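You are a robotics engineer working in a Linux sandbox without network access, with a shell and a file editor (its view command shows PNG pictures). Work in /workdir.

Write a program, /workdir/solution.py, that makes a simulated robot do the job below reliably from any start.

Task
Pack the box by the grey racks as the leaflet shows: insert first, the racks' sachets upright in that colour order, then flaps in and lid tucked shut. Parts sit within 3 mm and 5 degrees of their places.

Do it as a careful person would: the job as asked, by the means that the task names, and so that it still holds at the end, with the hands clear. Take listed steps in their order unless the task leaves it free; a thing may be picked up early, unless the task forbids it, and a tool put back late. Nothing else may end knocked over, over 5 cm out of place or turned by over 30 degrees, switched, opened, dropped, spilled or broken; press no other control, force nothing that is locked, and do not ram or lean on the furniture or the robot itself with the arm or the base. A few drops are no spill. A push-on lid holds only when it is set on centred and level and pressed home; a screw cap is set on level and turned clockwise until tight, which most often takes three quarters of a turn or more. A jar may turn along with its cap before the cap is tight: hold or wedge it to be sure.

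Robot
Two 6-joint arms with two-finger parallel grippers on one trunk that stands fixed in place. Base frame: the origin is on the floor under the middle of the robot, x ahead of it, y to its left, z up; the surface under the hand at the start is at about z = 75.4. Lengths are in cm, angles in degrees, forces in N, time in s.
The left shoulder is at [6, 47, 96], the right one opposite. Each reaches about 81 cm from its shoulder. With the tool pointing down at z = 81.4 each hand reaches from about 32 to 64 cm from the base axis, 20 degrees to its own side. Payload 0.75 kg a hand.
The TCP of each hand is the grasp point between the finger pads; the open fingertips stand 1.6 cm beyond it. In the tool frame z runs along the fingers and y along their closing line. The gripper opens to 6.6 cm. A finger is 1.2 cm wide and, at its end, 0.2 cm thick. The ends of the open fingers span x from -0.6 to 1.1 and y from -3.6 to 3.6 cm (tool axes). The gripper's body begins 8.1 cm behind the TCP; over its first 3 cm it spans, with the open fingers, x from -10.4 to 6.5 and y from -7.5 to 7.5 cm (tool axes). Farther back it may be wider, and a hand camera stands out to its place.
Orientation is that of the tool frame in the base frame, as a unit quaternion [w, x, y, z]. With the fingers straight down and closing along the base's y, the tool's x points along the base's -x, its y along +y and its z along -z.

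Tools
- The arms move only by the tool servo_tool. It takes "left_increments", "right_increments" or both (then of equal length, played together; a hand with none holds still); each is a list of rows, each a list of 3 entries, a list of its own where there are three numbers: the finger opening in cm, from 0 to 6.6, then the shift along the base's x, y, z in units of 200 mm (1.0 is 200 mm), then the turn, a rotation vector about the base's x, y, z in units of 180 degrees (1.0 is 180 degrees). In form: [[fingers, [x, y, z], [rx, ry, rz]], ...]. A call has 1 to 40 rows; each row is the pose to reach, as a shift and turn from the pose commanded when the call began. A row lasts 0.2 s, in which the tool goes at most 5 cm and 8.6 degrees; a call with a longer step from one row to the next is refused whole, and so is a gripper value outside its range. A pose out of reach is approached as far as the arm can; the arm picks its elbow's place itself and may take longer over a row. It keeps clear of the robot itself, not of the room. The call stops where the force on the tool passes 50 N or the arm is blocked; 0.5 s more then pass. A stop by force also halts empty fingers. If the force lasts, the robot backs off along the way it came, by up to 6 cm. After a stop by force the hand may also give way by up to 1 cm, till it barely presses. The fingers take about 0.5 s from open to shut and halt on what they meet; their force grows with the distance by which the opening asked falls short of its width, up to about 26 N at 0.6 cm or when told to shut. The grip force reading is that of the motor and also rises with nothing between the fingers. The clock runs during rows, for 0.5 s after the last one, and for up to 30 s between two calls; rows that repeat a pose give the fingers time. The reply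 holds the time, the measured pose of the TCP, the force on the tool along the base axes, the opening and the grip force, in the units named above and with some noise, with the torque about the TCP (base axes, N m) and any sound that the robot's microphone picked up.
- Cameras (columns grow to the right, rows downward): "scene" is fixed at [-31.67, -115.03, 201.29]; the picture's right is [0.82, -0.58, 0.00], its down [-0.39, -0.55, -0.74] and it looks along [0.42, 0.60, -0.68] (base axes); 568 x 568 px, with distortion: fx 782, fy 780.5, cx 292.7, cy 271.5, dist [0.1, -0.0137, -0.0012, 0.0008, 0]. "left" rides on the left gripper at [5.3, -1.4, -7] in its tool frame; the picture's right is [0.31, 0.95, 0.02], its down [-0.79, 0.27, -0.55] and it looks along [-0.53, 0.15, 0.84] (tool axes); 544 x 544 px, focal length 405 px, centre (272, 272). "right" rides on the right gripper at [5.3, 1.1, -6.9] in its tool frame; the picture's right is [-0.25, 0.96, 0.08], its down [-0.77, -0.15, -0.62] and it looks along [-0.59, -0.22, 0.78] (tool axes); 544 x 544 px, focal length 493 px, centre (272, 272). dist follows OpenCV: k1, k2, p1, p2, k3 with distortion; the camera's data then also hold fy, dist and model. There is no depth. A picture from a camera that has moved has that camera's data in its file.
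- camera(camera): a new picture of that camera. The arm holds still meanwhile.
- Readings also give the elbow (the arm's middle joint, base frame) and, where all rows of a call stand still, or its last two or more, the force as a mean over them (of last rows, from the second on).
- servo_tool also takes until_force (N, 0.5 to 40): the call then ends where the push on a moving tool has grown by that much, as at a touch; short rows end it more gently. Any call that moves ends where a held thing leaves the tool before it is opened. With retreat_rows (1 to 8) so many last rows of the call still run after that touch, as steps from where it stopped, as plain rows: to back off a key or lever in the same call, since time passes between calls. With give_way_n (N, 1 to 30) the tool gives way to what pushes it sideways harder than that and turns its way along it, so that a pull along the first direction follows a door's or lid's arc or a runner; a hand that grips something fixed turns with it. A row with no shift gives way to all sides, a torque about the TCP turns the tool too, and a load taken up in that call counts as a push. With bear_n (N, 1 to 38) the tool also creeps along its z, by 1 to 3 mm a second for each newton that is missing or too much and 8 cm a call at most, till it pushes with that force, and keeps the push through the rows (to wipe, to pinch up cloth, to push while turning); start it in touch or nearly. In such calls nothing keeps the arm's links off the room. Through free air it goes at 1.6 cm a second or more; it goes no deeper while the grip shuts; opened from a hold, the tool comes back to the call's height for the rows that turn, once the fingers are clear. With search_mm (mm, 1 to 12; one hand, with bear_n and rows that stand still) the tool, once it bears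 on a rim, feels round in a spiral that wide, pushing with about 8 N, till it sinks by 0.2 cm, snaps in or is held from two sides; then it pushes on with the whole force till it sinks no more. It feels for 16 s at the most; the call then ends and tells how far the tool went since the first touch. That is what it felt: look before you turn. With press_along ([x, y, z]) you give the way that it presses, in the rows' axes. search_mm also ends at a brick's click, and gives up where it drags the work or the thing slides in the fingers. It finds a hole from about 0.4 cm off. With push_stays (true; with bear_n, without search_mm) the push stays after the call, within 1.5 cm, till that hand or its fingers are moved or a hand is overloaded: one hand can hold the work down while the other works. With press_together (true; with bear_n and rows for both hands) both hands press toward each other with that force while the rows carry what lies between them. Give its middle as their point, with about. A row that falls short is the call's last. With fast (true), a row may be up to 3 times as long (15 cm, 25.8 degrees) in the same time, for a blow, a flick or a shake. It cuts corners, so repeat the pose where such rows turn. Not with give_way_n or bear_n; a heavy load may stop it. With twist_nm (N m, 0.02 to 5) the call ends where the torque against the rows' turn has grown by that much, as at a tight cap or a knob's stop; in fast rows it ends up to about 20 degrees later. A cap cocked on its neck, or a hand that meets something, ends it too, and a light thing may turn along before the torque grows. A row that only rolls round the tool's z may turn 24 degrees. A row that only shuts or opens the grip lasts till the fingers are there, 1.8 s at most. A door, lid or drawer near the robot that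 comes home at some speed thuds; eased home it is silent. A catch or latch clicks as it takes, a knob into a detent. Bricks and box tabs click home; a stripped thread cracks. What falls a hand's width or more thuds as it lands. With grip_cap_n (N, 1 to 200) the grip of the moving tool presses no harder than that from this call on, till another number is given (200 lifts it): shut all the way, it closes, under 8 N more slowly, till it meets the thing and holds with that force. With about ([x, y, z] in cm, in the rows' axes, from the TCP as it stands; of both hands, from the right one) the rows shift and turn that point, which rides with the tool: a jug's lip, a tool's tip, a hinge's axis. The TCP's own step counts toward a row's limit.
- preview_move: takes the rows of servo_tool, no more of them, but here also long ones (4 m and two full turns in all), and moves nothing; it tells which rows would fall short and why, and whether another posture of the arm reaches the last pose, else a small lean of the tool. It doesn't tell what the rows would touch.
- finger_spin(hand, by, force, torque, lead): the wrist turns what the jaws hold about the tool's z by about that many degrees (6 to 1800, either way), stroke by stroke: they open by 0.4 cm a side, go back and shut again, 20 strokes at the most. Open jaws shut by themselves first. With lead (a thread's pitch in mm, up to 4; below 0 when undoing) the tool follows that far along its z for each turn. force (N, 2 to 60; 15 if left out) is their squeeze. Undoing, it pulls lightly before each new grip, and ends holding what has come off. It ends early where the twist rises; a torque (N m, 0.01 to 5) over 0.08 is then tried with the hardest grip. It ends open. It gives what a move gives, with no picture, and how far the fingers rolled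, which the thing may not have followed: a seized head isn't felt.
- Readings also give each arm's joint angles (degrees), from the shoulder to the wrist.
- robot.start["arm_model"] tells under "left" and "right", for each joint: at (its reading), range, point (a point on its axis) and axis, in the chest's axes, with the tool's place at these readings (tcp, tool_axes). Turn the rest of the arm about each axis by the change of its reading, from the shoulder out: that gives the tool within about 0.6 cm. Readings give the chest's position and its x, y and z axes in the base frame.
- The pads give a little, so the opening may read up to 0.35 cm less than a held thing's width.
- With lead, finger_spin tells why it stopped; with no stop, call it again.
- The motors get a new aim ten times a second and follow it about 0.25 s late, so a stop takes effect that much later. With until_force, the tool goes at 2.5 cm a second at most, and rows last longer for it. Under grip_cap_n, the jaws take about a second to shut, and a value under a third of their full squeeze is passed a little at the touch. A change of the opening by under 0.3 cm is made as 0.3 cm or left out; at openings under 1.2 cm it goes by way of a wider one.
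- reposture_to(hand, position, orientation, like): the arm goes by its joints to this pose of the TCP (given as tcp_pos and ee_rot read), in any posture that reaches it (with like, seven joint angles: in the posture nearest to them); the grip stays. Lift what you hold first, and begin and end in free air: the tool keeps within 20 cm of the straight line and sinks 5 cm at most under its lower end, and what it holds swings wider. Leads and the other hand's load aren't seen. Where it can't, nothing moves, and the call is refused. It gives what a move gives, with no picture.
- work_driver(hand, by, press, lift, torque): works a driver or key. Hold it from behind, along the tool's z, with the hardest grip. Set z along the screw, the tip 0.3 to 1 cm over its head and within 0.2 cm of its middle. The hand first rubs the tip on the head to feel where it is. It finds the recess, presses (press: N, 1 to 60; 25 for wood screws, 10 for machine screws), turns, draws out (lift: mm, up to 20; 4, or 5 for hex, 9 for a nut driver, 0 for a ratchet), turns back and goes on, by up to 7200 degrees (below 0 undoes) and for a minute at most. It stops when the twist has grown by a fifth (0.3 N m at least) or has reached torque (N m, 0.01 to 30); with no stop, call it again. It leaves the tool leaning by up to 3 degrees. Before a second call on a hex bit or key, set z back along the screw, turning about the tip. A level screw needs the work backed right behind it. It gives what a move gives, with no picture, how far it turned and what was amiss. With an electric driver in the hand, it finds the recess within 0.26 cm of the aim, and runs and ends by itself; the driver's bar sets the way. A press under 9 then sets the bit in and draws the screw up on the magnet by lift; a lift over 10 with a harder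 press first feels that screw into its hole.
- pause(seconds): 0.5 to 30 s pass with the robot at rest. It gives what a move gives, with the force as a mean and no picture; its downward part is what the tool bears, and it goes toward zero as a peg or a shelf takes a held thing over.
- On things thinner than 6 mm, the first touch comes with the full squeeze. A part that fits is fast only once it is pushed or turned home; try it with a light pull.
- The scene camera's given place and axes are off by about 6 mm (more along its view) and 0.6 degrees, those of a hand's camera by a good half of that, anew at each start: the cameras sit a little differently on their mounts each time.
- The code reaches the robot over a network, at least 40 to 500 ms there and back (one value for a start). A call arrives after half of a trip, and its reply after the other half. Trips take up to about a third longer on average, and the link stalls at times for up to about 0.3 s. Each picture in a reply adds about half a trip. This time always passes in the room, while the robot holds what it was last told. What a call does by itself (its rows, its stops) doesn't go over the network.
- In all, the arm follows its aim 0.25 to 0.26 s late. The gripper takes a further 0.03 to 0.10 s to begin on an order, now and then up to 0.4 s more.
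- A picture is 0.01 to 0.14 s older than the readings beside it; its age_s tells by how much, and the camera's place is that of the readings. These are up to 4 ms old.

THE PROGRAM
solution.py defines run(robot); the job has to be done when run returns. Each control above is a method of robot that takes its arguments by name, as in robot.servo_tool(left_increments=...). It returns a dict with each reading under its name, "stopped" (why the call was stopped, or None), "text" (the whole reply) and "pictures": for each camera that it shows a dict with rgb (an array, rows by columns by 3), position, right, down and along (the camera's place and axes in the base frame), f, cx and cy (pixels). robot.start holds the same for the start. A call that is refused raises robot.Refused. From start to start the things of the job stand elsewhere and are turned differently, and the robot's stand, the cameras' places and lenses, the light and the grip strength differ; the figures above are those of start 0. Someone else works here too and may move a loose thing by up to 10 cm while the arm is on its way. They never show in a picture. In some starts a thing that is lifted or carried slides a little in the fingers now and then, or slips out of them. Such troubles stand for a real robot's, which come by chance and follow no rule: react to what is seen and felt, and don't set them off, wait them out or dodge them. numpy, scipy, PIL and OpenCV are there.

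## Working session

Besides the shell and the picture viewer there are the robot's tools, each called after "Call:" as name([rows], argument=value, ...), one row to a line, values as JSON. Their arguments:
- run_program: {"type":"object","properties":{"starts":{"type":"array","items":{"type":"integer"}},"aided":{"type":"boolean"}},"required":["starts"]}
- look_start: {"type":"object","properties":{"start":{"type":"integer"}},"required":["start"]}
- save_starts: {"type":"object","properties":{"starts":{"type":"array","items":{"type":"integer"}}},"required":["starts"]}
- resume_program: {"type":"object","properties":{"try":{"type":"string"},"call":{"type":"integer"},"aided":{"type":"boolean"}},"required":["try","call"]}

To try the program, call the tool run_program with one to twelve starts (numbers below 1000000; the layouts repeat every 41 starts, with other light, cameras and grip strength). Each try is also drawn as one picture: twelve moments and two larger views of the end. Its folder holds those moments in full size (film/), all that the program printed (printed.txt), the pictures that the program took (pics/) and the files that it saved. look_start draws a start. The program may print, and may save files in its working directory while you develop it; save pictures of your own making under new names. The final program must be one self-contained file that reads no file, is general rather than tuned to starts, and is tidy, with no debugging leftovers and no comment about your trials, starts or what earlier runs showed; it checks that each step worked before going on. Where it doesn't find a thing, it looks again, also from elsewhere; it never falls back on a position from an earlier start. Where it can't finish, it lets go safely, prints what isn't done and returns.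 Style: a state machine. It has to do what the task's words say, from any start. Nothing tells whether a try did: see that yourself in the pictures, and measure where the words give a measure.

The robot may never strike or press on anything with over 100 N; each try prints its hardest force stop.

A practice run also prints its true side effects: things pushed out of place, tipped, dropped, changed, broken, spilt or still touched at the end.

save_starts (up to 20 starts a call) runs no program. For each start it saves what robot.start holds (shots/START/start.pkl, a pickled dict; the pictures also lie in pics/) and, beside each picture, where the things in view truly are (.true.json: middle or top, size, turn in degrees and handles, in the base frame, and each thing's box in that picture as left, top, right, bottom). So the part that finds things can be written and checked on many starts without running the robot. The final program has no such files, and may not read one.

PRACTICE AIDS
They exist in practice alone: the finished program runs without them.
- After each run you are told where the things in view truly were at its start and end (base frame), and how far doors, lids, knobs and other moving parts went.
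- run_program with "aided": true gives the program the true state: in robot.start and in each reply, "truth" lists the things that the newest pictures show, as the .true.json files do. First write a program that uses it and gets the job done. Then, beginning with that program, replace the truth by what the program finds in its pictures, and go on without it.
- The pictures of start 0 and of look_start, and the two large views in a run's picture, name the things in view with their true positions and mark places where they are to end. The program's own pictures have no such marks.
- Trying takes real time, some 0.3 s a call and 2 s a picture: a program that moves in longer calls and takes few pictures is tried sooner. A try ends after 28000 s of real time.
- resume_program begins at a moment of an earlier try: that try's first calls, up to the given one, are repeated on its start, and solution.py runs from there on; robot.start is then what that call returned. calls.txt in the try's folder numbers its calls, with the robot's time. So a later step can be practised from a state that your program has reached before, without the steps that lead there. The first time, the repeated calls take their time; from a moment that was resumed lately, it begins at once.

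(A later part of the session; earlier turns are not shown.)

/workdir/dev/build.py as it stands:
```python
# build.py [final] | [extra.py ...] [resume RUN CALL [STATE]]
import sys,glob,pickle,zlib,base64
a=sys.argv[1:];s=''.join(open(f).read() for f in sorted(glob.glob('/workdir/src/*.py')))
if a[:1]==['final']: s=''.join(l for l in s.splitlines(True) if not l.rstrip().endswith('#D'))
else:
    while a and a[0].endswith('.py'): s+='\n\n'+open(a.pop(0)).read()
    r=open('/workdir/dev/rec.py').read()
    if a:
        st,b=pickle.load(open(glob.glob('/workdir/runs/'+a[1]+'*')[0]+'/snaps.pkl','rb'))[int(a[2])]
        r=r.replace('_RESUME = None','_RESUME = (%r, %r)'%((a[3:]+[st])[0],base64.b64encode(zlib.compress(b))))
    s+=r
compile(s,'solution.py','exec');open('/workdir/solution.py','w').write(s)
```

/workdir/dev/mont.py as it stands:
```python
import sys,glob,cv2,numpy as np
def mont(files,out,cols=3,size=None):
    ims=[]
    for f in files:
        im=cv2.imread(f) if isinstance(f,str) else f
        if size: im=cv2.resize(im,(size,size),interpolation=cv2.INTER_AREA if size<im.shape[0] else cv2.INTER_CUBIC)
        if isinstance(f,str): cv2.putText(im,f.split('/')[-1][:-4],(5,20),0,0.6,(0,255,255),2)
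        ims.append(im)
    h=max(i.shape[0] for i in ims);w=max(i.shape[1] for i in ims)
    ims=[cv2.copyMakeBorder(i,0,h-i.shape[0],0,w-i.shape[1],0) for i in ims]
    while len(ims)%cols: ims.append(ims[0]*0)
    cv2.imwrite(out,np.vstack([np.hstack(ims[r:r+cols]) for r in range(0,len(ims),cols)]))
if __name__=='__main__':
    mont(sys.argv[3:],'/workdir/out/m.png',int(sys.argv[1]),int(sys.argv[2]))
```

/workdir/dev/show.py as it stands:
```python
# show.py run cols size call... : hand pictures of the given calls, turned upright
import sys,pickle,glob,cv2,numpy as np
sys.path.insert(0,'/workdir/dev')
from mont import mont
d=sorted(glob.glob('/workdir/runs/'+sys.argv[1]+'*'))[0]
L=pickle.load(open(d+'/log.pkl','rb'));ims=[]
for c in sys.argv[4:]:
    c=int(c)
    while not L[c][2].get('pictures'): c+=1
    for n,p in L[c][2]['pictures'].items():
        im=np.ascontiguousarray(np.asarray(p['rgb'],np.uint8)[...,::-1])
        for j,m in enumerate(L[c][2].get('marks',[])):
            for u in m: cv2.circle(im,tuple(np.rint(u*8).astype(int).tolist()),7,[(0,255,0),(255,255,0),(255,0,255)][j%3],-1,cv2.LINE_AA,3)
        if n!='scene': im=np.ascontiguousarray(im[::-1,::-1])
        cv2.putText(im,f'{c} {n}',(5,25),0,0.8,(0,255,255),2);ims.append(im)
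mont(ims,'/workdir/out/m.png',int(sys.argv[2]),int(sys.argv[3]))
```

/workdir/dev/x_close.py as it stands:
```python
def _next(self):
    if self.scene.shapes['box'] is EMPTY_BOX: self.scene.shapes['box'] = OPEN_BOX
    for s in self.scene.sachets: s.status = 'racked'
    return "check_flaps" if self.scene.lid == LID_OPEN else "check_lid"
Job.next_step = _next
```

```bash
cd /workdir && python3 dev/build.py dev/x_close.py && tail -12 solution.py
```

```text
    job = _U(_io.BytesIO(_zl.decompress(_b64.b64decode(_RESUME[1])))).load(); job.run(_RESUME[0])
_run = _resume if _RESUME else run
def run(robot):
    global _REC
    _REC = _Rec(robot); t0 = _time.time(); c0 = _time.process_time()
    try: _run(_REC)
    except BaseException:
        note(_tb.format_exc()); print(_tb.format_exc()[-300:])
    finally:
        note('real', _time.time() - t0, 'cpu', _time.process_time() - c0)
        if not getattr(robot, 'replay', False) is True:
            _pickle.dump(_REC.log, open('log.pkl', 'wb')); _pickle.dump(_SNAPS, open('snaps.pkl', 'wb')); open('notes.txt', 'w').write('\n'.join(_REC.lines) + '\n')
```

Call:
run_program(starts=[41,49,59,75,46,74,45,56], aided=true)

```text
start 41: the program ran to its end; ended at 209 s after 81 calls; force stops 0; side effects: none; picture: runs/046_start41/film.png
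truly, at the start (base frame, cm): variety box middle [42.1, -5.0, 78.7], turned -96.0 degrees; slotted insert middle [48.4, 19.1, 76.7], turned 73.0 degrees; orange sachet middle [34.6, 16.8, 79.1]; orange sachet middle [32.5, -28.4, 79.1]; lemon sachet middle [35.6, 19.8, 79.1]; lemon sachet middle [31.4, -31.3, 79.1]; apple sachet middle [34.8, -22.6, 79.1]; apple sachet middle [33.7, -25.5, 79.1]; berry sachet middle [37.6, 25.7, 79.1]; berry sachet middle [35.9, -19.7, 79.1]; grape sachet middle [33.6, 13.9, 79.1]; grape sachet middle [37.5, 22.4, 79.1]; variety box left dust flap middle [43.1, 2.5, 83.1], turned to 118.0 degrees (shut 0.0, open 150.0); variety box tuck flap middle [51.3, -6.0, 92.4], turned to 62.0 degrees (shut 10.0, open 80.0); variety box lid middle [49.4, -5.8, 86.8], turned to 115.0 degrees (shut 0.0, open 115.0); variety box right dust flap middle [41.5, -12.5, 83.1], turned to 118.0 degrees (shut 0.0, open 150.0)
truly, at the end (base frame, cm): variety box middle [33.7, 2.8, 78.7], turned -82.0 degrees; slotted insert middle [48.4, 19.1, 76.7], turned 73.0 degrees; orange sachet middle [34.6, 16.8, 79.1]; orange sachet middle [32.5, -28.4, 79.1]; lemon sachet middle [35.6, 19.8, 79.1]; lemon sachet middle [31.4, -31.3, 79.1]; apple sachet middle [34.8, -22.6, 79.1]; apple sachet middle [33.7, -25.5, 79.1]; berry sachet middle [37.6, 25.7, 79.1]; berry sachet middle [35.9, -19.7, 79.1]; grape sachet middle [33.6, 13.9, 79.1]; grape sachet middle [37.5, 22.4, 79.1]; variety box tuck flap middle [34.8, 2.9, 92.3], turned to 61.5 degrees (shut 10.0, open 80.0); leaflet middle [48.4, -34.2, 89.1], turned -90.0 degrees; variety box left dust flap middle [33.1, 8.7, 82.7], turned to 35.1 degrees (shut 0.0, open 150.0); sachet rack middle [33.7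, -25.5, 76.8], turned -111.0 degrees
truly, parts that move: variety box left dust flap turns from 0 (shut) to 150 (open) degrees: 118 at the start, -0 to 118 on the way, 35.1 at the end; variety box tuck flap turns from 10 (shut) to 80 (open) degrees: 62 at the start, 61.5 to 62 on the way, 61.5 at the end; variety box lid turns from 0 (shut) to 115 (open) degrees: 115 at the start, 55.4 to 115.1 on the way, 71.1 at the end; variety box right dust flap turns from 0 (shut) to 150 (open) degrees: 118 at the start, -0 to 118 on the way, 34.7 at the end
The box is packed and shut.

start 49: the program ran to its end; ended at 342 s after 169 calls; force stops 0; side effects: none; picture: runs/046_start49/film.png
truly, at the start (base frame, cm): variety box middle [43.2, -3.2, 78.6], turned -101.0 degrees; slotted insert middle [49.3, 19.0, 76.6], turned -92.0 degrees; orange sachet middle [37.4, 15.5, 79.1]; orange sachet middle [36.3, 18.7, 79.1]; lemon sachet middle [34.5, -18.6, 79.1]; lemon sachet middle [36.6, 12.5, 79.1]; apple sachet middle [37.9, 24.9, 79.1]; apple sachet middle [34.7, -24.8, 79.1]; berry sachet middle [36.0, 22.0, 79.1]; berry sachet middle [34.6, -21.7, 79.1]; grape sachet middle [34.8, -27.9, 79.1]; grape sachet middle [34.9, -31.1, 79.1]; variety box right dust flap middle [42.0, -10.8, 83.0], turned to 118.0 degrees (shut 0.0, open 150.0); variety box tuck flap middle [52.4, -5.0, 92.3], turned to 62.0 degrees (shut 10.0, open 80.0); variety box lid middle [50.5, -4.6, 86.8], turned to 115.0 degrees (shut 0.0, open 115.0); sachet rack middle [34.7, -24.8, 76.7], turned -88.0 degrees
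truly, at the end (base frame, cm): variety box middle [35.0, -4.9, 78.6], turned 5.0 degrees; slotted insert middle [49.3, 19.0, 76.6], turned -92.0 degrees; orange sachet middle [37.4, 15.5, 79.1]; orange sachet middle [36.3, 18.7, 79.1]; lemon sachet middle [34.5, -18.6, 79.1]; apple sachet middle [37.9, 24.9, 79.1]; apple sachet middle [34.7, -24.8, 79.1]; berry sachet middle [36.0, 22.0, 79.1]; berry sachet middle [34.6, -21.7, 79.1]; grape sachet middle [34.8, -27.9, 79.1]; grape sachet middle [34.9, -31.1, 79.1]; variety box tuck flap middle [34.9, -3.0, 92.6], turned to 62.0 degrees (shut 10.0, open 80.0); variety box right dust flap middle [41.0, -4.2, 82.6], turned to 35.0 degrees (shut 0.0, open 150.0); variety box lid middle [34.7, -1.0, 87.1], turned to 75.5 degrees (shut 0.0, open 115.0); variety box left dust flap middle [28.9, -5.1, 82.7], turned to 41.3 degrees (shut 0.0, open 150.0); sachet rack middle [34.7, -24.8, 76.7], turned -88.0 degrees
truly, parts that move: variety box right dust flap turns from 0 (shut) to 150 (open) degrees: 118 at the start, -0 to 118 on the way, 35 at the end; variety box tuck flap turns from 10 (shut) to 80 (open) degrees: 62 at the start, 10.5 to 62 on the way, 62 at the end; variety box lid turns from 0 (shut) to 115 (open) degrees: 115 at the start, 52 to 115.1 on the way, 75.5 at the end; variety box left dust flap turns from 0 (shut) to 150 (open) degrees: 118 at the start, -0 to 118 on the way, 41.3 at the end
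lower_lid: a place is out of the left hand's reach
lower_lid: a place is out of the left hand's reach
tuck_lid: the right hand finds no way
giving up in tuck_lid

start 59: the program ran to its end; ended at 365 s after 176 calls; force stops 0; side effects: none; picture: runs/046_start59/film.png
truly, at the start (base frame, cm): variety box middle [47.3, 1.1, 78.3], turned -16.0 degrees; slotted insert middle [55.1, 23.1, 76.5], turned -90.0 degrees; orange sachet middle [42.6, 16.8, 78.8]; orange sachet middle [43.3, -15.9, 78.8]; lemon sachet middle [43.4, 13.8, 78.8]; apple sachet middle [43.1, -21.8, 78.8]; apple sachet middle [43.0, -24.8, 78.8]; berry sachet middle [43.2, -18.9, 78.8]; grape sachet middle [43.6, 19.7, 78.8]; grape sachet middle [43.4, -12.9, 78.8]; variety box left dust flap middle [40.4, 3.3, 82.6], turned to 118.0 degrees (shut 0.0, open 150.0); variety box tuck flap middle [49.7, 9.6, 91.4], turned to 62.0 degrees (shut 10.0, open 80.0); variety box lid middle [49.2, 7.9, 86.1], turned to 115.0 degrees (shut 0.0, open 115.0); variety box right dust flap middle [54.3, -0.6, 82.6], turned to 118.0 degrees (shut 0.0, open 150.0); sachet rack middle [43.6, 19.7, 76.6], turned -92.0 degrees; sachet rack middle [43.2, -18.9, 76.6], turned -92.0 degrees
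truly, at the end (base frame, cm): variety box middle [44.0, 2.7, 78.3], turned -93.0 degrees; slotted insert middle [55.1, 23.1, 76.5], turned -90.0 degrees; orange sachet middle [42.6, 16.8, 78.8]; orange sachet middle [43.3, -15.9, 78.8]; lemon sachet middle [43.7, 25.6, 78.8]; lemon sachet middle [43.4, 13.8, 78.8]; apple sachet middle [43.1, -21.8, 78.8]; apple sachet middle [43.0, -24.8, 78.8]; berry sachet middle [43.7, 22.7, 78.8]; berry sachet middle [43.2, -18.9, 78.8]; grape sachet middle [43.6, 19.7, 78.8]; grape sachet middle [43.4, -12.9, 78.8]; variety box left dust flap middle [44.5, 8.2, 81.6], turned to 7.4 degrees (shut 0.0, open 150.0); variety box tuck flap middle [39.0, 3.0, 84.7], turned to 59.4 degrees (shut 10.0, open 80.0); variety box lid middle [44.4, 2.7, 83.3], turned to 20.4 degrees (shut 0.0, open 115.0); variety box right dust flap middle [44.0, -2.8, 81.6], turned to 7.4 degrees (shut 0.0, open 150.0)
truly, parts that move: variety box left dust flap turns from 0 (shut) to 150 (open) degrees: 118 at the start, -0 to 118 on the way, 7.4 at the end; variety box tuck flap turns from 10 (shut) to 80 (open) degrees: 62 at the start, 9.1 to 80 on the way, 59.4 at the end; variety box lid turns from 0 (shut) to 115 (open) degrees: 115 at the start, 0.1 to 115.3 on the way, 20.4 at the end; variety box right dust flap turns from 0 (shut) to 150 (open) degrees: 118 at the start, -0 to 118 on the way, 7.4 at the end
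giving up in tuck_lid

start 75: the program ran to its end; ended at 243 s after 111 calls; force stops 0; side effects: vb sachet2 on the floor; vb sachet2 is still touched; picture: runs/046_start75/film.png
truly, at the start (base frame, cm): variety box middle [43.5, -2.7, 78.8], turned -86.0 degrees; slotted insert middle [47.8, 19.9, 76.9], turned -78.0 degrees; orange sachet middle [31.9, -20.9, 79.3]; orange sachet middle [31.6, -14.9, 79.3]; lemon sachet middle [31.4, 8.0, 79.3]; lemon sachet middle [31.2, 11.0, 79.3]; apple sachet middle [31.0, 14.0, 79.3]; apple sachet middle [32.0, -23.9, 79.3]; berry sachet middle [30.9, 17.0, 79.3]; berry sachet middle [32.3, -17.9, 79.3]; grape sachet middle [31.5, 5.0, 79.3]; grape sachet middle [32.4, -11.9, 79.3]; variety box left dust flap middle [43.2, 4.6, 83.1], turned to 118.0 degrees (shut 0.0, open 150.0); sachet rack middle [31.2, 11.0, 77.0], turned -87.0 degrees; variety box tuck flap middle [52.4, -2.1, 92.1], turned to 62.0 degrees (shut 10.0, open 80.0); variety box lid middle [50.6, -2.2, 86.7], turned to 115.0 degrees (shut 0.0, open 115.0)
truly, at the end (base frame, cm): variety box middle [42.3, 4.5, 78.8], turned -68.0 degrees; slotted insert middle [47.7, 20.2, 76.9], turned -80.0 degrees; orange sachet middle [31.9, -20.9, 79.3]; orange sachet middle [31.6, -14.9, 79.3]; lemon sachet middle [31.1, 11.0, 79.3]; apple sachet middle [30.9, 14.0, 79.3]; apple sachet middle [32.0, -23.9, 79.3]; berry sachet middle [30.8, 17.0, 79.3]; berry sachet middle [32.3, -17.9, 79.3]; grape sachet middle [31.2, 4.9, 79.3]; grape sachet middle [32.4, -11.9, 79.3]; variety box tuck flap middle [37.7, 2.6, 86.0], turned to 64.4 degrees (shut 10.0, open 80.0); variety box lid middle [42.7, 4.7, 84.2], turned to 24.2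 degrees (shut 0.0, open 115.0); variety box left dust flap middle [40.4, 9.8, 82.2], turned to 8.7 degrees (shut 0.0, open 150.0); variety box right dust flap middle [44.6, -0.6, 82.1], turned to 4.9 degrees (shut 0.0, open 150.0); sachet rack middle [31.0, 11.0, 77.0], turned -87.0 degrees
truly, parts that move: variety box left dust flap turns from 0 (shut) to 150 (open) degrees: 118 at the start, -0 to 118 on the way, 8.7 at the end; variety box tuck flap turns from 10 (shut) to 80 (open) degrees: 62 at the start, 61.9 to 80 on the way, 64.4 at the end; variety box lid turns from 0 (shut) to 115 (open) degrees: 115 at the start, 3.6 to 115 on the way, 24.2 at the end; variety box right dust flap turns from 0 (shut) to 150 (open) degrees: 118 at the start, -0 to 118 on the way, 4.9 at the end
tuck_lid: the right hand finds no way
check_lid: the right hand has no room for a view
check_lid: the right hand has no room for a view
check_lid: the right hand has no room for a view
giving up in recover

start 46: the program ran to its end; ended at 335 s after 134 calls; force stops 0; side effects: none; picture: runs/046_start46/film.png
truly, at the start (base frame, cm): variety box middle [39.1, 8.9, 78.4], turned -103.0 degrees; slotted insert middle [49.8, 29.7, 76.5], turned -96.0 degrees; orange sachet middle [36.3, -18.8, 78.8]; orange sachet middle [38.7, -7.2, 78.8]; lemon sachet middle [38.0, -13.2, 78.8]; lemon sachet middle [38.2, 26.6, 78.8]; apple sachet middle [37.5, 35.4, 78.8]; apple sachet middle [36.6, -15.8, 78.8]; berry sachet middle [38.7, 32.5, 78.8]; berry sachet middle [37.6, 23.5, 78.8]; grape sachet middle [38.0, 29.5, 78.8]; grape sachet middle [38.0, -10.1, 78.8]; variety box right dust flap middle [37.7, 1.8, 82.6], turned to 118.0 degrees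 (shut 0.0, open 150.0); variety box tuck flap middle [47.7, 6.9, 91.4], turned to 62.0 degrees (shut 10.0, open 80.0); variety box lid middle [45.9, 7.3, 86.1], turned to 115.0 degrees (shut 0.0, open 115.0); sachet rack middle [38.0, 29.5, 76.6], turned -85.0 degrees
truly, at the end (base frame, cm): variety box middle [38.2, 6.6, 78.4], turned -47.0 degrees; slotted insert middle [49.8, 29.7, 76.5], turned -96.0 degrees; orange sachet middle [36.3, -18.8, 78.8]; orange sachet middle [38.7, -7.2, 78.8]; lemon sachet middle [38.0, -13.2, 78.8]; lemon sachet middle [38.2, 26.6, 78.8]; apple sachet middle [37.5, 35.4, 78.8]; apple sachet middle [36.6, -15.8, 78.8]; berry sachet middle [38.7, 32.5, 78.8]; berry sachet middle [37.6, 23.5, 78.8]; grape sachet middle [38.0, 29.5, 78.8]; grape sachet middle [38.0, -10.1, 78.8]; variety box tuck flap middle [35.1, 3.7, 86.6], turned to 64.8 degrees (shut 10.0, open 80.0); variety box lid middle [38.8, 7.1, 84.2], turned to 31.3 degrees (shut 0.0, open 115.0); variety box left dust flap middle [34.7, 10.8, 81.6], turned to 5.0 degrees (shut 0.0, open 150.0); variety box right dust flap middle [42.1, 2.8, 81.7], turned to 11.4 degrees (shut 0.0, open 150.0)
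truly, parts that move: variety box right dust flap turns from 0 (shut) to 150 (open) degrees: 118 at the start, -0 to 118 on the way, 11.4 at the end; variety box tuck flap turns from 10 (shut) to 80 (open) degrees: 62 at the start, 61.5 to 64.9 on the way, 64.8 at the end; variety box lid turns from 0 (shut) to 115 (open) degrees: 115 at the start, 6.6 to 115.8 on the way, 31.3 at the end; variety box left dust flap turns from 0 (shut) to 150 (open) degrees: 118 at the start, -0 to 118 on the way, 5 at the end
tuck_lid: the right hand finds no way
check_lid: the right hand has no room for a view
check_lid: the right hand has no room for a view
check_lid: the right hand has no room for a view
giving up in recover

start 74: the program ran to its end; ended at 342 s after 172 calls; force stops 0; side effects: none; picture: runs/046_start74/film.png
truly, at the start (base frame, cm): variety box middle [49.7, 11.3, 78.7], turned -78.0 degrees; slotted insert middle [53.8, 31.4, 76.8], turned -86.0 degrees; orange sachet middle [38.2, 34.2, 79.2]; orange sachet middle [38.5, -12.3, 79.2]; lemon sachet middle [38.9, 28.2, 79.2]; lemon sachet middle [38.0, -18.4, 79.2]; apple sachet middle [38.5, 37.3, 79.2]; apple sachet middle [38.9, -6.2, 79.2]; berry sachet middle [38.6, 31.2, 79.2]; berry sachet middle [39.7, -9.3, 79.2]; grape sachet middle [40.2, 25.3, 79.2]; grape sachet middle [38.2, -15.3, 79.2]; sachet rack middle [38.5, -12.3, 76.9], turned -94.0 degrees; leaflet middle [57.0, -19.8, 91.3], turned -90.0 degrees; variety box right dust flap middle [51.4, 4.1, 83.1], turned to 118.0 degrees (shut 0.0, open 150.0); variety box left dust flap middle [48.4, 18.7, 83.1], turned to 118.0 degrees (shut 0.0, open 150.0)
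truly, at the end (base frame, cm): variety box middle [43.7, 6.0, 78.7], turned -83.0 degrees; slotted insert middle [53.8, 31.4, 76.8], turned -86.0 degrees; orange sachet middle [38.2, 34.2, 79.2]; lemon sachet middle [38.9, 28.2, 79.2]; lemon sachet middle [38.0, -18.4, 79.2]; apple sachet middle [38.5, 37.3, 79.2]; apple sachet middle [38.9, -6.2, 79.2]; berry sachet middle [38.6, 31.2, 79.2]; berry sachet middle [39.7, -9.3, 79.2]; grape sachet middle [40.2, 25.3, 79.2]; variety box tuck flap middle [38.4, 5.3, 84.7], turned to 64.5 degrees (shut 10.0, open 80.0); variety box lid middle [43.9, 6.0, 83.6], turned to 16.9 degrees (shut 0.0, open 115.0); variety box right dust flap middle [44.6, 0.4, 82.1], turned to 6.2 degrees (shut 0.0, open 150.0); sachet rack middle [38.5, -12.3, 76.9], turned -94.0 degrees; marker pen middle [67.8, 16.0, 76.4], turned -4.0 degrees; sachet rack middle [38.6, 31.2, 76.9], turned -83.0 degrees
truly, parts that move: variety box right dust flap turns from 0 (shut) to 150 (open) degrees: 118 at the start, -0 to 118 on the way, 6.2 at the end; variety box left dust flap turns from 0 (shut) to 150 (open) degrees: 118 at the start, -0 to 118 on the way, 6.2 at the end; variety box tuck flap turns from 10 (shut) to 80 (open) degrees: 62 at the start, 5.7 to 73.2 on the way, 64.5 at the end; variety box lid turns from 0 (shut) to 115 (open) degrees: 115 at the start, 0.5 to 115.1 on the way, 16.9 at the end
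giving up in tuck_lid

start 45: the program ran to its end; ended at 190 s after 98 calls; force stops 0; side effects: none; picture: runs/046_start45/film.png
truly, at the start (base frame, cm): variety box middle [51.4, 3.2, 77.8], turned -66.0 degrees; slotted insert middle [61.7, 22.5, 75.9], turned -82.0 degrees; orange sachet middle [45.3, 19.4, 78.3]; orange sachet middle [46.3, -14.4, 78.3]; lemon sachet middle [49.4, 27.4, 78.3]; lemon sachet middle [48.7, -19.9, 78.3]; apple sachet middle [44.0, 16.7, 78.3]; apple sachet middle [49.9, -22.6, 78.3]; berry sachet middle [46.7, 22.0, 78.3]; berry sachet middle [45.1, -11.6, 78.3]; grape sachet middle [47.8, 24.9, 78.3]; grape sachet middle [47.5, -17.1, 78.3]; sachet rack middle [47.5, -17.1, 76.0], turned -67.0 degrees; variety box right dust flap middle [54.6, -3.4, 82.1], turned to 118.0 degrees (shut 0.0, open 150.0); leaflet middle [64.4, -28.2, 88.4], turned -81.0 degrees; variety box left dust flap middle [48.6, 10.0, 82.1], turned to 118.0 degrees (shut 0.0, open 150.0)
truly, at the end (base frame, cm): variety box middle [47.3, 5.4, 77.8], turned -70.0 degrees; slotted insert middle [61.7, 22.5, 75.9], turned -82.0 degrees; orange sachet middle [45.3, 19.4, 78.3]; orange sachet middle [46.3, -14.4, 78.3]; lemon sachet middle [49.4, 27.4, 78.3]; lemon sachet middle [48.7, -19.9, 78.3]; apple sachet middle [44.0, 16.7, 78.3]; apple sachet middle [49.9, -22.6, 78.3]; berry sachet middle [46.7, 22.0, 78.3]; berry sachet middle [45.1, -11.6, 78.3]; grape sachet middle [47.8, 24.9, 78.3]; grape sachet middle [47.5, -17.1, 78.3]; variety box tuck flap middle [47.3, 5.4, 90.5], turned to 64.2 degrees (shut 10.0, open 80.0); variety box lid middle [50.0, 6.4, 85.7], turned to 64.5 degrees (shut 0.0, open 115.0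); variety box left dust flap middle [45.6, 10.9, 81.7], turned to 37.4 degrees (shut 0.0, open 150.0); variety box right dust flap middle [49.6, 0.1, 81.7], turned to 35.0 degrees (shut 0.0, open 150.0)
truly, parts that move: variety box right dust flap turns from 0 (shut) to 150 (open) degrees: 118 at the start, -0 to 118 on the way, 35 at the end; variety box left dust flap turns from 0 (shut) to 150 (open) degrees: 118 at the start, -0 to 118 on the way, 37.4 at the end; variety box tuck flap turns from 10 (shut) to 80 (open) degrees: 62 at the start, 62 to 64.2 on the way, 64.2 at the end; variety box lid turns from 0 (shut) to 115 (open) degrees: 115 at the start, 48.7 to 115.3 on the way, 64.5 at the end
tuck_lid: the right hand finds no way
check_lid: the right hand has no room for a view
check_lid: the right hand has no room for a view
check_lid: the right hand has no room for a view
giving up in recover

start 56: the program ran to its end; ended at 208 s after 92 calls; force stops 0; side effects: none; picture: runs/046_start56/film.png
truly, at the start (base frame, cm): variety box middle [49.1, -6.8, 78.9], turned -112.0 degrees; slotted insert middle [54.3, 10.8, 77.0], turned -83.0 degrees; orange sachet middle [42.7, -30.5, 79.3]; orange sachet middle [39.1, 11.9, 79.3]; lemon sachet middle [42.8, 3.4, 79.3]; lemon sachet middle [42.3, -33.5, 79.3]; apple sachet middle [40.4, 9.1, 79.3]; apple sachet middle [41.4, -39.6, 79.3]; berry sachet middle [41.7, 6.3, 79.3]; berry sachet middle [37.8, 14.6, 79.3]; grape sachet middle [44.1, -26.0, 79.3]; grape sachet middle [42.4, -36.6, 79.3]; variety box right dust flap middle [46.5, -13.8, 83.3], turned to 118.0 degrees (shut 0.0, open 150.0); variety box tuck flap middle [57.6, -10.2, 92.4], turned to 62.0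 degrees (shut 10.0, open 80.0); variety box lid middle [55.9, -9.5, 86.9], turned to 115.0 degrees (shut 0.0, open 115.0); variety box left dust flap middle [52.1, 0.1, 83.3], turned to 118.0 degrees (shut 0.0, open 150.0)
truly, at the end (base frame, cm): variety box middle [41.4, -1.0, 78.9], turned -87.0 degrees; slotted insert middle [54.3, 10.8, 77.0], turned -83.0 degrees; orange sachet middle [42.7, -30.5, 79.3]; orange sachet middle [37.6, 17.2, 79.2]; lemon sachet middle [38.8, 8.8, 79.3]; lemon sachet middle [42.3, -33.5, 79.3]; apple sachet middle [38.0, 14.9, 79.2]; apple sachet middle [41.4, -39.6, 79.3]; berry sachet middle [38.7, 11.8, 79.2]; berry sachet middle [37.1, 20.2, 79.1]; grape sachet middle [44.1, -26.0, 79.3]; grape sachet middle [42.4, -36.6, 79.3]; variety box left dust flap middle [41.4, 5.0, 82.9], turned to 37.3 degrees (shut 0.0, open 150.0); variety box right dust flap middle [42.0, -6.9, 82.8], turned to 35.3 degrees (shut 0.0, open 150.0); variety box tuck flap middle [50.7, -0.5, 92.3], turned to 62.0 degrees (shut 10.0, open 80.0); variety box lid middle [48.8, -0.6, 86.9], turned to 115.4 degrees (shut 0.0, open 115.0)
truly, parts that move: variety box right dust flap turns from 0 (shut) to 150 (open) degrees: 118 at the start, -0 to 118 on the way, 35.3 at the end; variety box tuck flap turns from 10 (shut) to 80 (open) degrees: 62 at the start, 62 to 62 on the way, 62 at the end; variety box lid turns from 0 (shut) to 115 (open) degrees: 115 at the start, 115 to 115.4 on the way, 115.4 at the end; variety box left dust flap turns from 0 (shut) to 150 (open) degrees: 118 at the start, -0 to 118 on the way, 37.3 at the end
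giving up in fold_flaps
```

```bash
cd /workdir && for d in runs/046*; do cp solution.py $d/; done; cat dev/n.sh; for s in 59; do W=210 dev/n.sh 046_start$s "==|TELL|TROUBLE|STOPPED|TIGHT| lid|flaps" | head -75; done
```

```text
#!/bin/bash
# n.sh RUN PATTERN [FROM TO]
awk -v a=${3:-0} -v b=${4:-99999} '{n=substr($1,2)+0; if(n>=a&&n<=b)print}' /workdir/runs/$1/notes.txt | grep -E "$2" | sed -E 's/^\[([0-9]+) [0-9]+s\]/\1/; s/  */ /g; s/\[ /[/g; s/ \]/]/g; s/(^|[^0-9])0\./\1./g' | cut -c1-${W:-170}
0 == survey
43 == place_box
58 == check_flaps
61 == fold_flaps
66 TELL l [-2.43 4.58 6.9] lid 115.30 b 38.00 flaps -.00 -.00 [43.0, 1.0, 78.3] -90.00 0 thud, thud L [-3.74 7.89] w .00 F [-7.5, 11.3] -7.30
66 TELL r [-2.83 -6.62 6.96] lid 115.30 b 38.00 flaps -.00 -.00 [43.0, 1.0, 78.3] -90.00 0 thud, thud L [-3.74 7.89] w .00 F [-7.5, 11.3] -7.30
67 TELL l [-2.59 8.32 13.01] lid 115.30 b 38.00 flaps 42.10 -.00 [43.0, 1.1, 78.3] -90.00 0 L [-3.89 14.02] w .00 F [-5.6, 9.1] 9.80
68 TELL r [-2.99 -9.95 12.86] lid 115.30 b 38.00 flaps 42.10 38.10 [42.9, 1.1, 78.3] -90.00 0 L [-3.78 14.02] w .00 F [7.3, -4.7] 10.10
68 == check_flaps
72 flaps [.27 .1]
72 == lower_lid
76 TELL r [-2.76 -6.82 7.03] lid 115.30 b 38.00 flaps 42.10 -.00 [43.1, 1.4, 78.3] -90.00 0 thud L [4.79 14.39] w .00 F [-6.7, 9.8] -14.10
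77 TELL l [-1.36 4.82 9.12] lid 74.10 b 38.00 flaps 42.10 -.00 [43.1, 1.4, 78.3] -90.00 0 L [.15 11.58] w 6.59 F [-6.3, 9.4] 1.00
78 TELL l [-1.42 4.98 7.02] lid 69.50 b 38.00 flaps .20 -.00 [43.1, 1.4, 78.3] -90.00 0 thud L [.09 9.49] w 6.59 F [-5.8, 8.7] 1.60
79 TELL l [-1.43 4.86 7.02] lid 60.30 b 38.00 flaps -.00 -.00 [43.1, 1.5, 78.3] -90.00 0 thud L [-.45 9.46] w 5.99 F [-5.6, 7.9] 10.20
80 TELL l [-1.01 5.06 7.01] lid 50.00 b 38.00 flaps -.00 -.00 [43.0, 1.5, 78.3] -90.00 0 L [-.57 9.2] w 5.03 F [-5.2, 7.4] 4.30
81 TELL r [-1.75 -11.79 13.73] lid 49.90 b 38.00 flaps -.00 21.40 [42.9, 1.3, 78.3] -90.00 0 L [-.6 9.21] w .00 F [-1.7, -7.6] 2.80
82 TELL l [-.63 4.92 7.18] lid 42.30 b 38.00 flaps 3.30 16.60 [42.6, 1.3, 78.3] -89.00 0 L [-.53 9.08] w 4.11 F [-1.0, -9.0] 1.10
83 TELL r [-1.42 -5.77 12.15] lid 35.00 b 38.00 flaps 3.20 13.00 [42.6, 1.4, 78.3] -89.00 0 L [-.53 9.09] w .00 F [1.5, 5.7] 1.10
84 TELL l [-.63 9.01 8.44] lid 35.10 b 38.00 flaps 13.00 13.00 [42.5, 1.5, 78.3] -89.00 0 L [-.52 10.34] w 4.11 F [1.3, 5.8] 8.30
85 TELL l [-.42 15.84 14.6] lid 35.10 b 38.00 flaps 13.00 13.00 [42.5, 1.5, 78.3] -89.00 0 L [.63 16.2] w 4.11 F [1.5, 5.1] -12.90
86 TELL r [-1.42 -6.07 7.51] lid 2.20 b 38.00 flaps 1.60 1.60 [42.6, 1.5, 78.3] -89.00 0 L [.53 16.2] w .00 F [3.0, 5.5] -13.10
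87 TELL r [-1.44 -5.88 13.6] lid 29.10 b 38.00 flaps 10.60 10.60 [42.6, 1.5, 78.3] -89.00 0 L [.53 16.2] w .00 F [-.4, -8.4] -13.00
87 == check_lid
89 lid 29 .72 [.49 .45 .4 .38 .39 .37 .36 .35]
89 flaps [.38 .69]
89 == tuck_lid
95 TELL l [6.25 -.25 6.13] lid 29.10 b 38.00 flaps 10.60 10.60 [42.6, 1.5, 78.3] -89.00 0 L [5.43 7.22] w .00 F [-13.9, .8] 19.00
96 TELL r [-7.03 .11 9.55] lid 22.30 b 38.00 flaps 8.00 8.00 [42.5, 1.7, 78.3] -89.00 0 L [5.52 7.24] w 6.29 F [12.0, -4.8] 20.40
97 TELL r [-5.24 .07 8.54] lid 25.20 b 38.00 flaps 9.00 9.00 [42.6, 1.7, 78.3] -89.00 0 L [5.42 7.24] w 6.29 F [-8.0, 2.3] 18.30
98 TELL r [-4.97 .03 8.51] lid 26.70 b 49.20 flaps 9.60 9.60 [42.8, 1.8, 78.3] -90.00 0 L [5.22 7.29] w 6.33 F [-10.1, 4.0] 19.50
99 TELL r [-4.58 -.02 8.37] lid 28.20 b 63.70 flaps 10.20 10.20 [42.8, 1.8, 78.3] -90.00 0 L [5.23 7.3] w 6.33 F [-12.7, 4.6] 18.90
100 TELL r [-4.12 .01 8.24] lid 29.70 b 79.70 flaps 10.80 10.80 [42.8, 1.8, 78.3] -90.00 0 L [5.23 7.3] w 6.33 F [-11.9, 4.2] 19.20
101 TELL r [-5.7 -.1 11.22] lid 29.10 b 37.00 flaps 10.50 10.50 [42.8, 1.8, 78.3] -90.00 0 L [5.23 7.32] w 6.29 F [-14.8, 1.0] 18.70
102 TELL r [-5.87 .1 11.45] lid 26.50 b 38.40 flaps 9.60 9.60 [43.0, 1.8, 78.3] -89.00 0 L [5.12 7.38] w 3.00 F [14.5, -3.6] 16.00
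105 TELL r [-6.26 -.06 9.13] lid 13.90 b 38.40 flaps 5.20 5.20 [42.9, 1.8, 78.3] -89.00 0 L [5.22 7.38] w 3.00 F [12.4, -4.2] 15.90
106 TELL r [-5.2 -.04 8.61] lid 9.50 b 42.50 flaps 3.80 3.80 [43.0, 1.8, 78.3] -89.00 0 L [5.12 7.39] w 3.00 F [-13.0, 2.1] 14.40
107 TELL r [-4.84 -.02 8.34] lid 6.70 b 42.50 flaps 2.90 2.90 [43.0, 1.8, 78.3] -89.00 0 L [5.12 7.39] w 3.00 F [-13.2, 1.7] 16.20
108 TELL r [-4.77 -.12 8.23] lid 6.00 b 42.40 flaps 2.70 2.70 [43.0, 1.9, 78.3] -90.00 0 L [5.14 7.41] w 3.03 F [-15.0, 1.0] 15.70
110 TELL r [-4.79 -.07 7.61] lid 2.60 b 42.40 flaps 1.70 1.70 [43.0, 1.9, 78.3] -89.00 0 L [5.17 7.41] w 3.03 F [11.2, -5.2] 16.00
111 TELL r [-4.86 .04 7.29] lid 1.00 b 38.60 flaps 1.20 1.20 [43.1, 1.9, 78.3] -90.00 0 L [5.13 7.41] w 3.03 F [9.8, -3.8] 16.10
112 TELL r [-5.5 -.24 7.18] lid 2.60 b 38.00 flaps 1.70 1.70 [43.0, 1.9, 78.3] -90.00 0 L [5.14 7.41] w 3.00 F [10.6, -6.7] 15.80
113 TELL r [-5.74 -.11 8.08] lid 1.50 b 38.00 flaps 1.40 1.40 [43.0, 1.8, 78.3] -89.00 0 L [5.15 7.41] w 3.00 F [-13.6, 2.3] 16.10
114 TELL r [-5.59 -.21 7.65] lid .10 b 20.00 flaps .90 .90 [43.1, 2.1, 78.3] -90.00 0 thud L [5.13 7.4] w 2.92 F [9.2, 10.4] 15.40
115 TELL r [-4.94 -3.17 11.9] lid 20.20 b 40.40 flaps 7.30 7.30 [43.0, 2.0, 78.3] -90.00 0 L [5.13 7.44] w 3.00 F [13.3, -3.7] 14.50
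116 TELL l [7.88 9.14 11.27] lid 20.40 b 40.40 flaps 7.40 7.40 [43.0, 2.0, 78.3] -90.00 0 L [7.04 12.36] w .00 F [12.8, -3.3] 16.10
116 == check_lid
118 lid 20 .73 [.48 .42 .37 .42 .45 .55 .59 .55]
118 flaps [.57 .67]
118 == tuck_lid
124 TELL l [6.46 -.66 6.27] lid 20.40 b 40.40 flaps 7.40 7.40 [43.0, 2.0, 78.3] -90.00 0 L [5.53 7.35] w .00 F [-13.2, 1.5] 19.20
125 TELL r [-7.18 -.5 8.96] lid 18.00 b 40.40 flaps 6.60 6.60 [43.0, 2.1, 78.3] -91.00 0 L [5.5 7.38] w 6.29 F [-9.4, 3.3] 19.50
126 TELL r [-5.71 -.34 8.16] lid 20.10 b 40.30 flaps 7.30 7.30 [43.1, 2.1, 78.3] -91.00 0 L [5.4 7.38] w 6.29 F [-10.8, 3.2] 19.70
127 TELL r [-5.3 -.34 7.94] lid 21.20 b 48.90 flaps 7.60 7.60 [43.4, 2.1, 78.4] -91.00 0 L [5.13 7.29] w 6.33 F [-11.7, 5.9] 19.20
128 TELL r [-4.59 -.3 7.91] lid 24.40 b 75.60 flaps 8.80 8.80 [43.4, 2.1, 78.3] -91.00 0 L [5.13 7.4] w 6.33 F [-14.1, 4.0] 19.80
129 TELL r [-4.32 -.24 7.89] lid 25.20 b 84.40 flaps 9.10 9.10 [43.4, 2.1, 78.3] -91.00 0 L [5.13 7.41] w 6.33 F [-12.1, 3.8] 19.40
130 TELL r [-6.01 -.46 10.97] lid 20.10 b 39.90 flaps 7.30 7.30 [43.4, 2.1, 78.3] -91.00 0 L [5.13 7.43] w 6.29 F [-14.1, .6] 18.50
131 TELL r [-5.77 -.31 11.09] lid 20.10 b 39.90 flaps 7.30 7.30 [43.4, 2.1, 78.3] -91.00 0 L [5.13 7.43] w 3.00 F [14.4, -3.5] 17.70
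134 TELL r [-6.28 -.36 9.17] lid 13.90 b 39.90 flaps 5.20 5.20 [43.4, 2.1, 78.3] -91.00 0 L [5.13 7.43] w 3.00 F [13.2, -4.8] 18.90
135 TELL r [-5.18 -.49 8.59] lid 9.60 b 40.80 flaps 3.90 3.90 [43.4, 2.1, 78.3] -91.00 0 L [5.14 7.45] w 3.00 F [-11.5, 3.0] 17.60
136 TELL r [-4.79 -.52 8.42] lid 7.20 b 40.90 flaps 3.10 3.10 [43.4, 2.1, 78.3] -91.00 0 L [5.14 7.46] w 3.00 F [-11.3, 2.4] 18.80
137 TELL r [-4.72 -.44 8.37] lid 6.70 b 40.90 flaps 2.90 2.90 [43.5, 2.2, 78.3] -91.00 0 L [5.11 7.47] w 3.03 F [-8.7, 2.1] 19.20
139 TELL r [-4.88 -.47 7.44] lid 1.50 b 40.90 flaps 1.40 1.40 [43.6, 2.2, 78.3] -91.00 0 L [5.02 7.49] w 3.03 F [11.4, -5.2] 18.40
140 TELL r [-4.83 -.3 7.3] lid 1.00 b 38.00 flaps 1.20 1.20 [43.6, 2.2, 78.3] -91.00 0 L [5.04 7.49] w 3.03 F [8.8, -3.6] 18.10
141 TELL r [-5.36 -.36 7.21] lid 2.20 b 37.20 flaps 1.60 1.60 [43.5, 2.1, 78.3] -91.00 0 L [5.06 7.5] w 3.00 F [10.2, -7.1] 17.50
142 TELL r [-5.67 -.49 8.07] lid 1.20 b 37.30 flaps 1.30 1.30 [43.5, 2.1, 78.3] -91.00 0 L [5.06 7.51] w 3.00 F [-11.5, 2.0] 17.60
143 TELL r [-5.55 -.53 7.68] lid .10 b 20.00 flaps .90 .90 [43.6, 2.4, 78.3] -92.00 0 L [5.07 7.51] w 2.92 F [9.4, 10.3] 17.80
144 TELL r [-4.87 -3.67 11.97] lid 19.70 b 40.70 flaps 7.10 7.10 [43.5, 2.3, 78.3] -92.00 0 L [5.06 7.54] w 3.00 F [14.1, -4.2] 16.70
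145 TELL l [7.78 9.12 11.37] lid 19.90 b 40.70 flaps 7.20 7.20 [43.5, 2.3, 78.3] -92.00 0 L [6.81 12.46] w .00 F [14.0, -4.2] 17.00
145 == check_lid
147 lid 20 .74 [.44 .38 .4 .37 .45 .58 .58 .45]
147 flaps [.56 .68]
147 == tuck_lid
153 TELL l [6.49 -.79 5.99] lid 19.90 b 40.70 flaps 7.20 7.20 [43.5, 2.3, 78.3] -92.00 0 L [5.46 7.09] w .00 F [-12.9, 1.4] 19.60
154 TELL r [-7.24 -.96 8.81] lid 16.80 b 40.70 flaps 6.10 6.10 [43.5, 2.5, 78.3] -92.00 0 L [5.45 7.08] w 6.29 F [-10.2, 3.0] 16.30
```

```bash
cd /workdir && for s in 41 49 45 56; do echo "--- $s"; W=150 dev/n.sh 046_start$s "==|TELL|TROUBLE|STOPPED|TIGHT| lid|flaps|plan" | sed -E 's/ L \[.*//; s/\.00//g' | head -32; done
```

```text
--- 41
0 == survey
33 == place_box
33 plan right [35. 1.] -
48 == check_flaps
51 == fold_flaps
56 TELL l [-2.78 5.47 6.59] lid 115.10 b 38 flaps - - [35.2, 1.4, 78.7] -91 0 thud, thud
56 TELL r [-3.12 -5.82 6.6] lid 115.10 b 38 flaps - - [35.2, 1.4, 78.7] -91 0 thud, thud
57 TELL l [-3.1 9.38 12.48] lid 115.10 b 38 flaps 41 - [35.2, 1.5, 78.7] -91 0
58 TELL r [-3.13 -8.95 12.56] lid 115.10 b 38 flaps 41 36.90 [35.1, 1.4, 78.7] -91 0
58 == check_flaps
62 flaps [.38 .1]
62 == lower_lid
66 TELL r [-2.99 -5.94 6.67] lid 115.10 b 38 flaps 41 - [35.1, 1.8, 78.7] -91 0 thud
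67 TELL l [-1.36 5.59 8.51] lid 74.40 b 38 flaps 41 - [35.1, 1.8, 78.7] -90 0
68 TELL l [-1.32 5.67 6.69] lid 71.10 b 38 flaps - - [35.1, 1.8, 78.7] -90 0 thud
69 TELL l [-1. 5.74 6.71] lid 63.60 b 38 flaps - - [35.0, 1.9, 78.7] -90 0 thud
70 TELL l [-.89 5.65 6.7] lid 55.60 b 38 flaps - - [34.9, 1.9, 78.7] -89 0 thud
71 TELL r [-2.08 -11.14 13.48] lid 55.40 b 38 flaps - 26.10 [34.9, 1.8, 78.7] -89 0
72 TELL l [.74 5.71 6.88] lid 59.90 b 38 flaps 7.10 31.30 [33.8, 1.7, 78.7] -85 0
73 TELL r [-1.57 -5.77 11.85] lid 59.70 b 38.10 flaps 4.30 31 [34.0, 2.5, 78.7] -83 0
74 TELL l [1.31 8.8 7.9] lid 68.70 b 38.50 flaps 35.10 34.70 [33.7, 2.7, 78.7] -82 0 thud
75 TELL l [2.22 15.54 14.03] lid 68.70 b 38.50 flaps 35.10 34.70 [33.7, 2.7, 78.7] -82 0
76 TELL r [-1.5 -5.96 7.36] lid 68.70 b 38.50 flaps 35.10 34.70 [33.7, 2.7, 78.7] -82 0
77 TELL r [-1.51 -5.93 13.2] lid 68.70 b 38.50 flaps 35.10 34.70 [33.7, 2.7, 78.7] -82 0
77 == check_lid
79 lid 2 .60 [.5 .53 .6 .59 .53 .44 .42 .41]
79 flaps [.64 .39]
79 == finish
81 == done
--- 49
0 == survey
35 == place_box
35 plan right [41. -1.] -
50 == check_flaps
53 == fold_flaps
58 TELL l [-2.48 5.04 6.42] lid 115.10 b 38 flaps - - [40.9, -.1, 78.6] -91 0 thud, thud
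58 TELL r [-2.64 -6.37 6.55] lid 115.10 b 38 flaps - - [40.9, -.1, 78.6] -91 0 thud, thud
59 TELL l [-2.63 8.56 12.56] lid 115.10 b 38 flaps 42 - [40.9, .1, 78.6] -91 0
60 TELL r [-2.73 -9.58 12.22] lid 115.10 b 38 flaps 42 37.90 [40.8, -.1, 78.6] -91 0
60 == check_flaps
64 flaps [.37 .1]
64 == lower_lid
68 TELL r [-2.59 -6.51 6.56] lid 115.10 b 38 flaps 42 - [40.9, .0, 78.6] -91 0 thud
69 TELL l [-1.05 5.26 8.5] lid 72.90 b 38 flaps 42 - [40.8, .0, 78.6] -90 0
70 TELL l [-1.13 5.25 6.64] lid 68.60 b 38 flaps 6 - [40.8, .0, 78.6] -90 0
71 TELL l [-.86 5.24 6.61] lid 60.70 b 38 flaps 5.70 - [40.7, .1, 78.6] -90 0
72 TELL l [-.77 5.23 6.62] lid 52 b 38 flaps 6.60 - [40.7, .1, 78.6] -89 0
73 TELL r [-1.68 -11.48 13.4] lid 53.30 b 38 flaps 7.20 24.10 [40.6, .0, 78.6] -89 0
74 TELL l [.64 5.46 6.82] lid 54.90 b 38 flaps 16.70 25.60 [39.8, -.2, 78.6] -86 0
75 TELL r [-1.37 -6.61 11.73] lid 55.60 b 38.30 flaps 9 26.30 [39.8, 1.1, 78.6] -83 0
76 TELL l [1.67 7.97 8.06] lid 67.30 b 38.30 flaps 41.40 34.70 [39.2, 1.2, 78.6] -81 0
77 TELL l [2.71 14.66 13.98] lid 67.30 b 38.30 flaps 41.40 34.70 [39.2, 1.2, 78.6] -81 0
78 TELL r [-1.09 -6.77 7.33] lid 67.30 b 38.30 flaps 41.40 34.70 [39.2, 1.2, 78.6] -81 0
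79 TELL r [-1.06 -6.52 13.17] lid 67.30 b 38.30 flaps 41.40 34.70 [39.2, 1.2, 78.6] -81 0
79 == check_lid
81 lid 37 .58 [.39 .46 .54 .54 .5 .49 .48 .48]
81 flaps [.59 .23]
81 == tuck_lid
87 TELL l [6.11 -3.16 5.44] lid 70.30 b 40.90 flaps 41.30 34.80 [39.1, 1.9, 78.7] -59 1
88 TELL r [-4.25 1.73 8.55] lid 73.70 b 41.50 flaps 41.30 34.90 [37.4, 2.2, 78.6] -44 0
89 TELL r [-2.83 .86 7.85] lid 77 b 40.90 flaps 41.30 34.90 [37.4, 2.2, 78.6] -44 0
90 TELL r [-2.13 .3 7.58] lid 79.30 b 40.90 flaps 41.30 34.90 [37.4, 2.2, 78.6] -44 0
--- 45
0 == survey
37 == place_box
37 plan left [47. 3.] 10
52 == check_flaps
55 == fold_flaps
60 TELL l [-2.81 5.24 6.6] lid 115.30 b 38 flaps - - [47.4, 3.4, 77.8] -80 0 thud, thud
60 TELL r [-2.99 -6.35 6.73] lid 115.30 b 38 flaps - - [47.4, 3.4, 77.8] -80 0 thud, thud
61 TELL l [-3.11 9.11 12.44] lid 115.30 b 38 flaps 42.20 - [47.4, 3.4, 77.8] -80 0
62 TELL r [-3.26 -9.32 12.71] lid 115.30 b 38 flaps 42.20 38.20 [47.5, 3.4, 77.8] -80 0
62 == check_flaps
66 flaps [.28 .09]
66 == lower_lid
70 TELL r [-3.48 -6.07 6.73] lid 115.30 b 38 flaps 42.20 - [47.5, 3.5, 77.8] -80 0 thud
71 TELL l [-1.65 5.55 8.62] lid 75.90 b 38 flaps 42.20 - [47.5, 3.5, 77.8] -80 0
72 TELL l [-1.65 5.56 6.72] lid 72.10 b 38 flaps 4.30 - [47.5, 3.5, 77.8] -80 0
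73 TELL l [-1.41 5.56 6.79] lid 64.10 b 38 flaps 6.20 - [47.5, 3.5, 77.8] -80 0
74 TELL l [-1.61 5.5 6.76] lid 54.60 b 38 flaps 2 - [47.5, 3.5, 77.8] -80 0
75 TELL r [-2.58 -10.99 13.6] lid 54.20 b 38 flaps .80 24.90 [47.5, 3.5, 77.8] -80 0
76 TELL l [-.51 5.55 7.21] lid 52.80 b 38 flaps 21.40 23.80 [47.1, 3.4, 77.8] -78 0
77 TELL r [-3.39 -6.59 11.87] lid 48.70 b 37.80 flaps 11.20 20.60 [47.4, 5.2, 77.8] -73 0
78 TELL l [-.45 7.67 8.23] lid 59.30 b 35.80 flaps 30.50 30.50 [47.3, 5.4, 77.8] -70 0
79 TELL l [.78 14.38 14.5] lid 64.50 b 35.80 flaps 37.40 35 [47.3, 5.4, 77.8] -70 0
80 TELL r [-3.78 -6.63 7.47] lid 64.50 b 35.80 flaps 37.40 35 [47.3, 5.4, 77.8] -70 0
81 TELL r [-3.62 -6.4 13.47] lid 64.50 b 35.80 flaps 37.40 35 [47.3, 5.4, 77.8] -70 0
81 == check_lid
83 lid 35 .55 [.43 .48 .48 .44 .44 .45 .44 .41]
83 flaps [.56 .44]
83 == tuck_lid
83 TROUBLE the right hand finds no way
83 == recover
88 == check_lid
88 TROUBLE the right hand has no room for a view
--- 56
0 == survey
41 == place_box
41 plan right [41. -1.] -
56 == check_flaps
59 == fold_flaps
64 TELL l [-2.56 6.03 6.61] lid 115.40 b 38 flaps - - [41.2, -1.0, 78.9] -89 0 thud, thud
64 TELL r [-3.07 -5.64 6.6] lid 115.40 b 38 flaps - - [41.2, -1.0, 78.9] -89 0 thud, thud
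65 TELL l [-2.69 9.45 12.52] lid 115.40 b 38 flaps 41.80 - [41.1, -.7, 78.9] -89 0
66 TELL r [-3.35 -8.83 12.47] lid 115.40 b 38 flaps 41.80 38 [41.0, -.9, 78.9] -88 0
66 == check_flaps
70 flaps [.53 .07]
70 == fold_flaps
75 TELL l [-2.35 6.19 6.57] lid 115.40 b 38 flaps - - [41.5, -1.2, 78.9] -88 0 thud, thud
75 TELL r [-3.11 -5.88 6.57] lid 115.40 b 38 flaps - - [41.5, -1.2, 78.9] -88 0 thud, thud
76 TELL l [-2.26 9.32 12.26] lid 115.40 b 38 flaps 38.80 - [41.3, -.8, 78.9] -87 0
77 TELL r [-3.45 -9.13 12.48] lid 115.40 b 38 flaps 38.80 35.80 [41.3, -1.0, 78.9] -87 0
77 == check_flaps
81 flaps [.54 .06]
81 == fold_flaps
86 TELL l [-2.37 6.06 6.54] lid 115.40 b 38 flaps - - [41.6, -1.0, 78.9] -87 0 thud, thud
86 TELL r [-3.56 -5.91 6.52] lid 115.40 b 38 flaps - - [41.6, -1.0, 78.9] -87 0 thud, thud
87 TELL l [-2.49 9.45 12.28] lid 115.40 b 38 flaps 37.30 - [41.5, -.7, 78.9] -87 0
88 TELL r [-3.63 -9.09 12.5] lid 115.40 b 38 flaps 37.30 35.30 [41.4, -1.0, 78.9] -87 0
88 == check_flaps
92 flaps [.51 .07]
92 == fold_flaps
92 == fold_flaps
```

```bash
cd /workdir && python3 dev/show.py 046_start59 3 540 103 104 109
```

```text
(no output)
```

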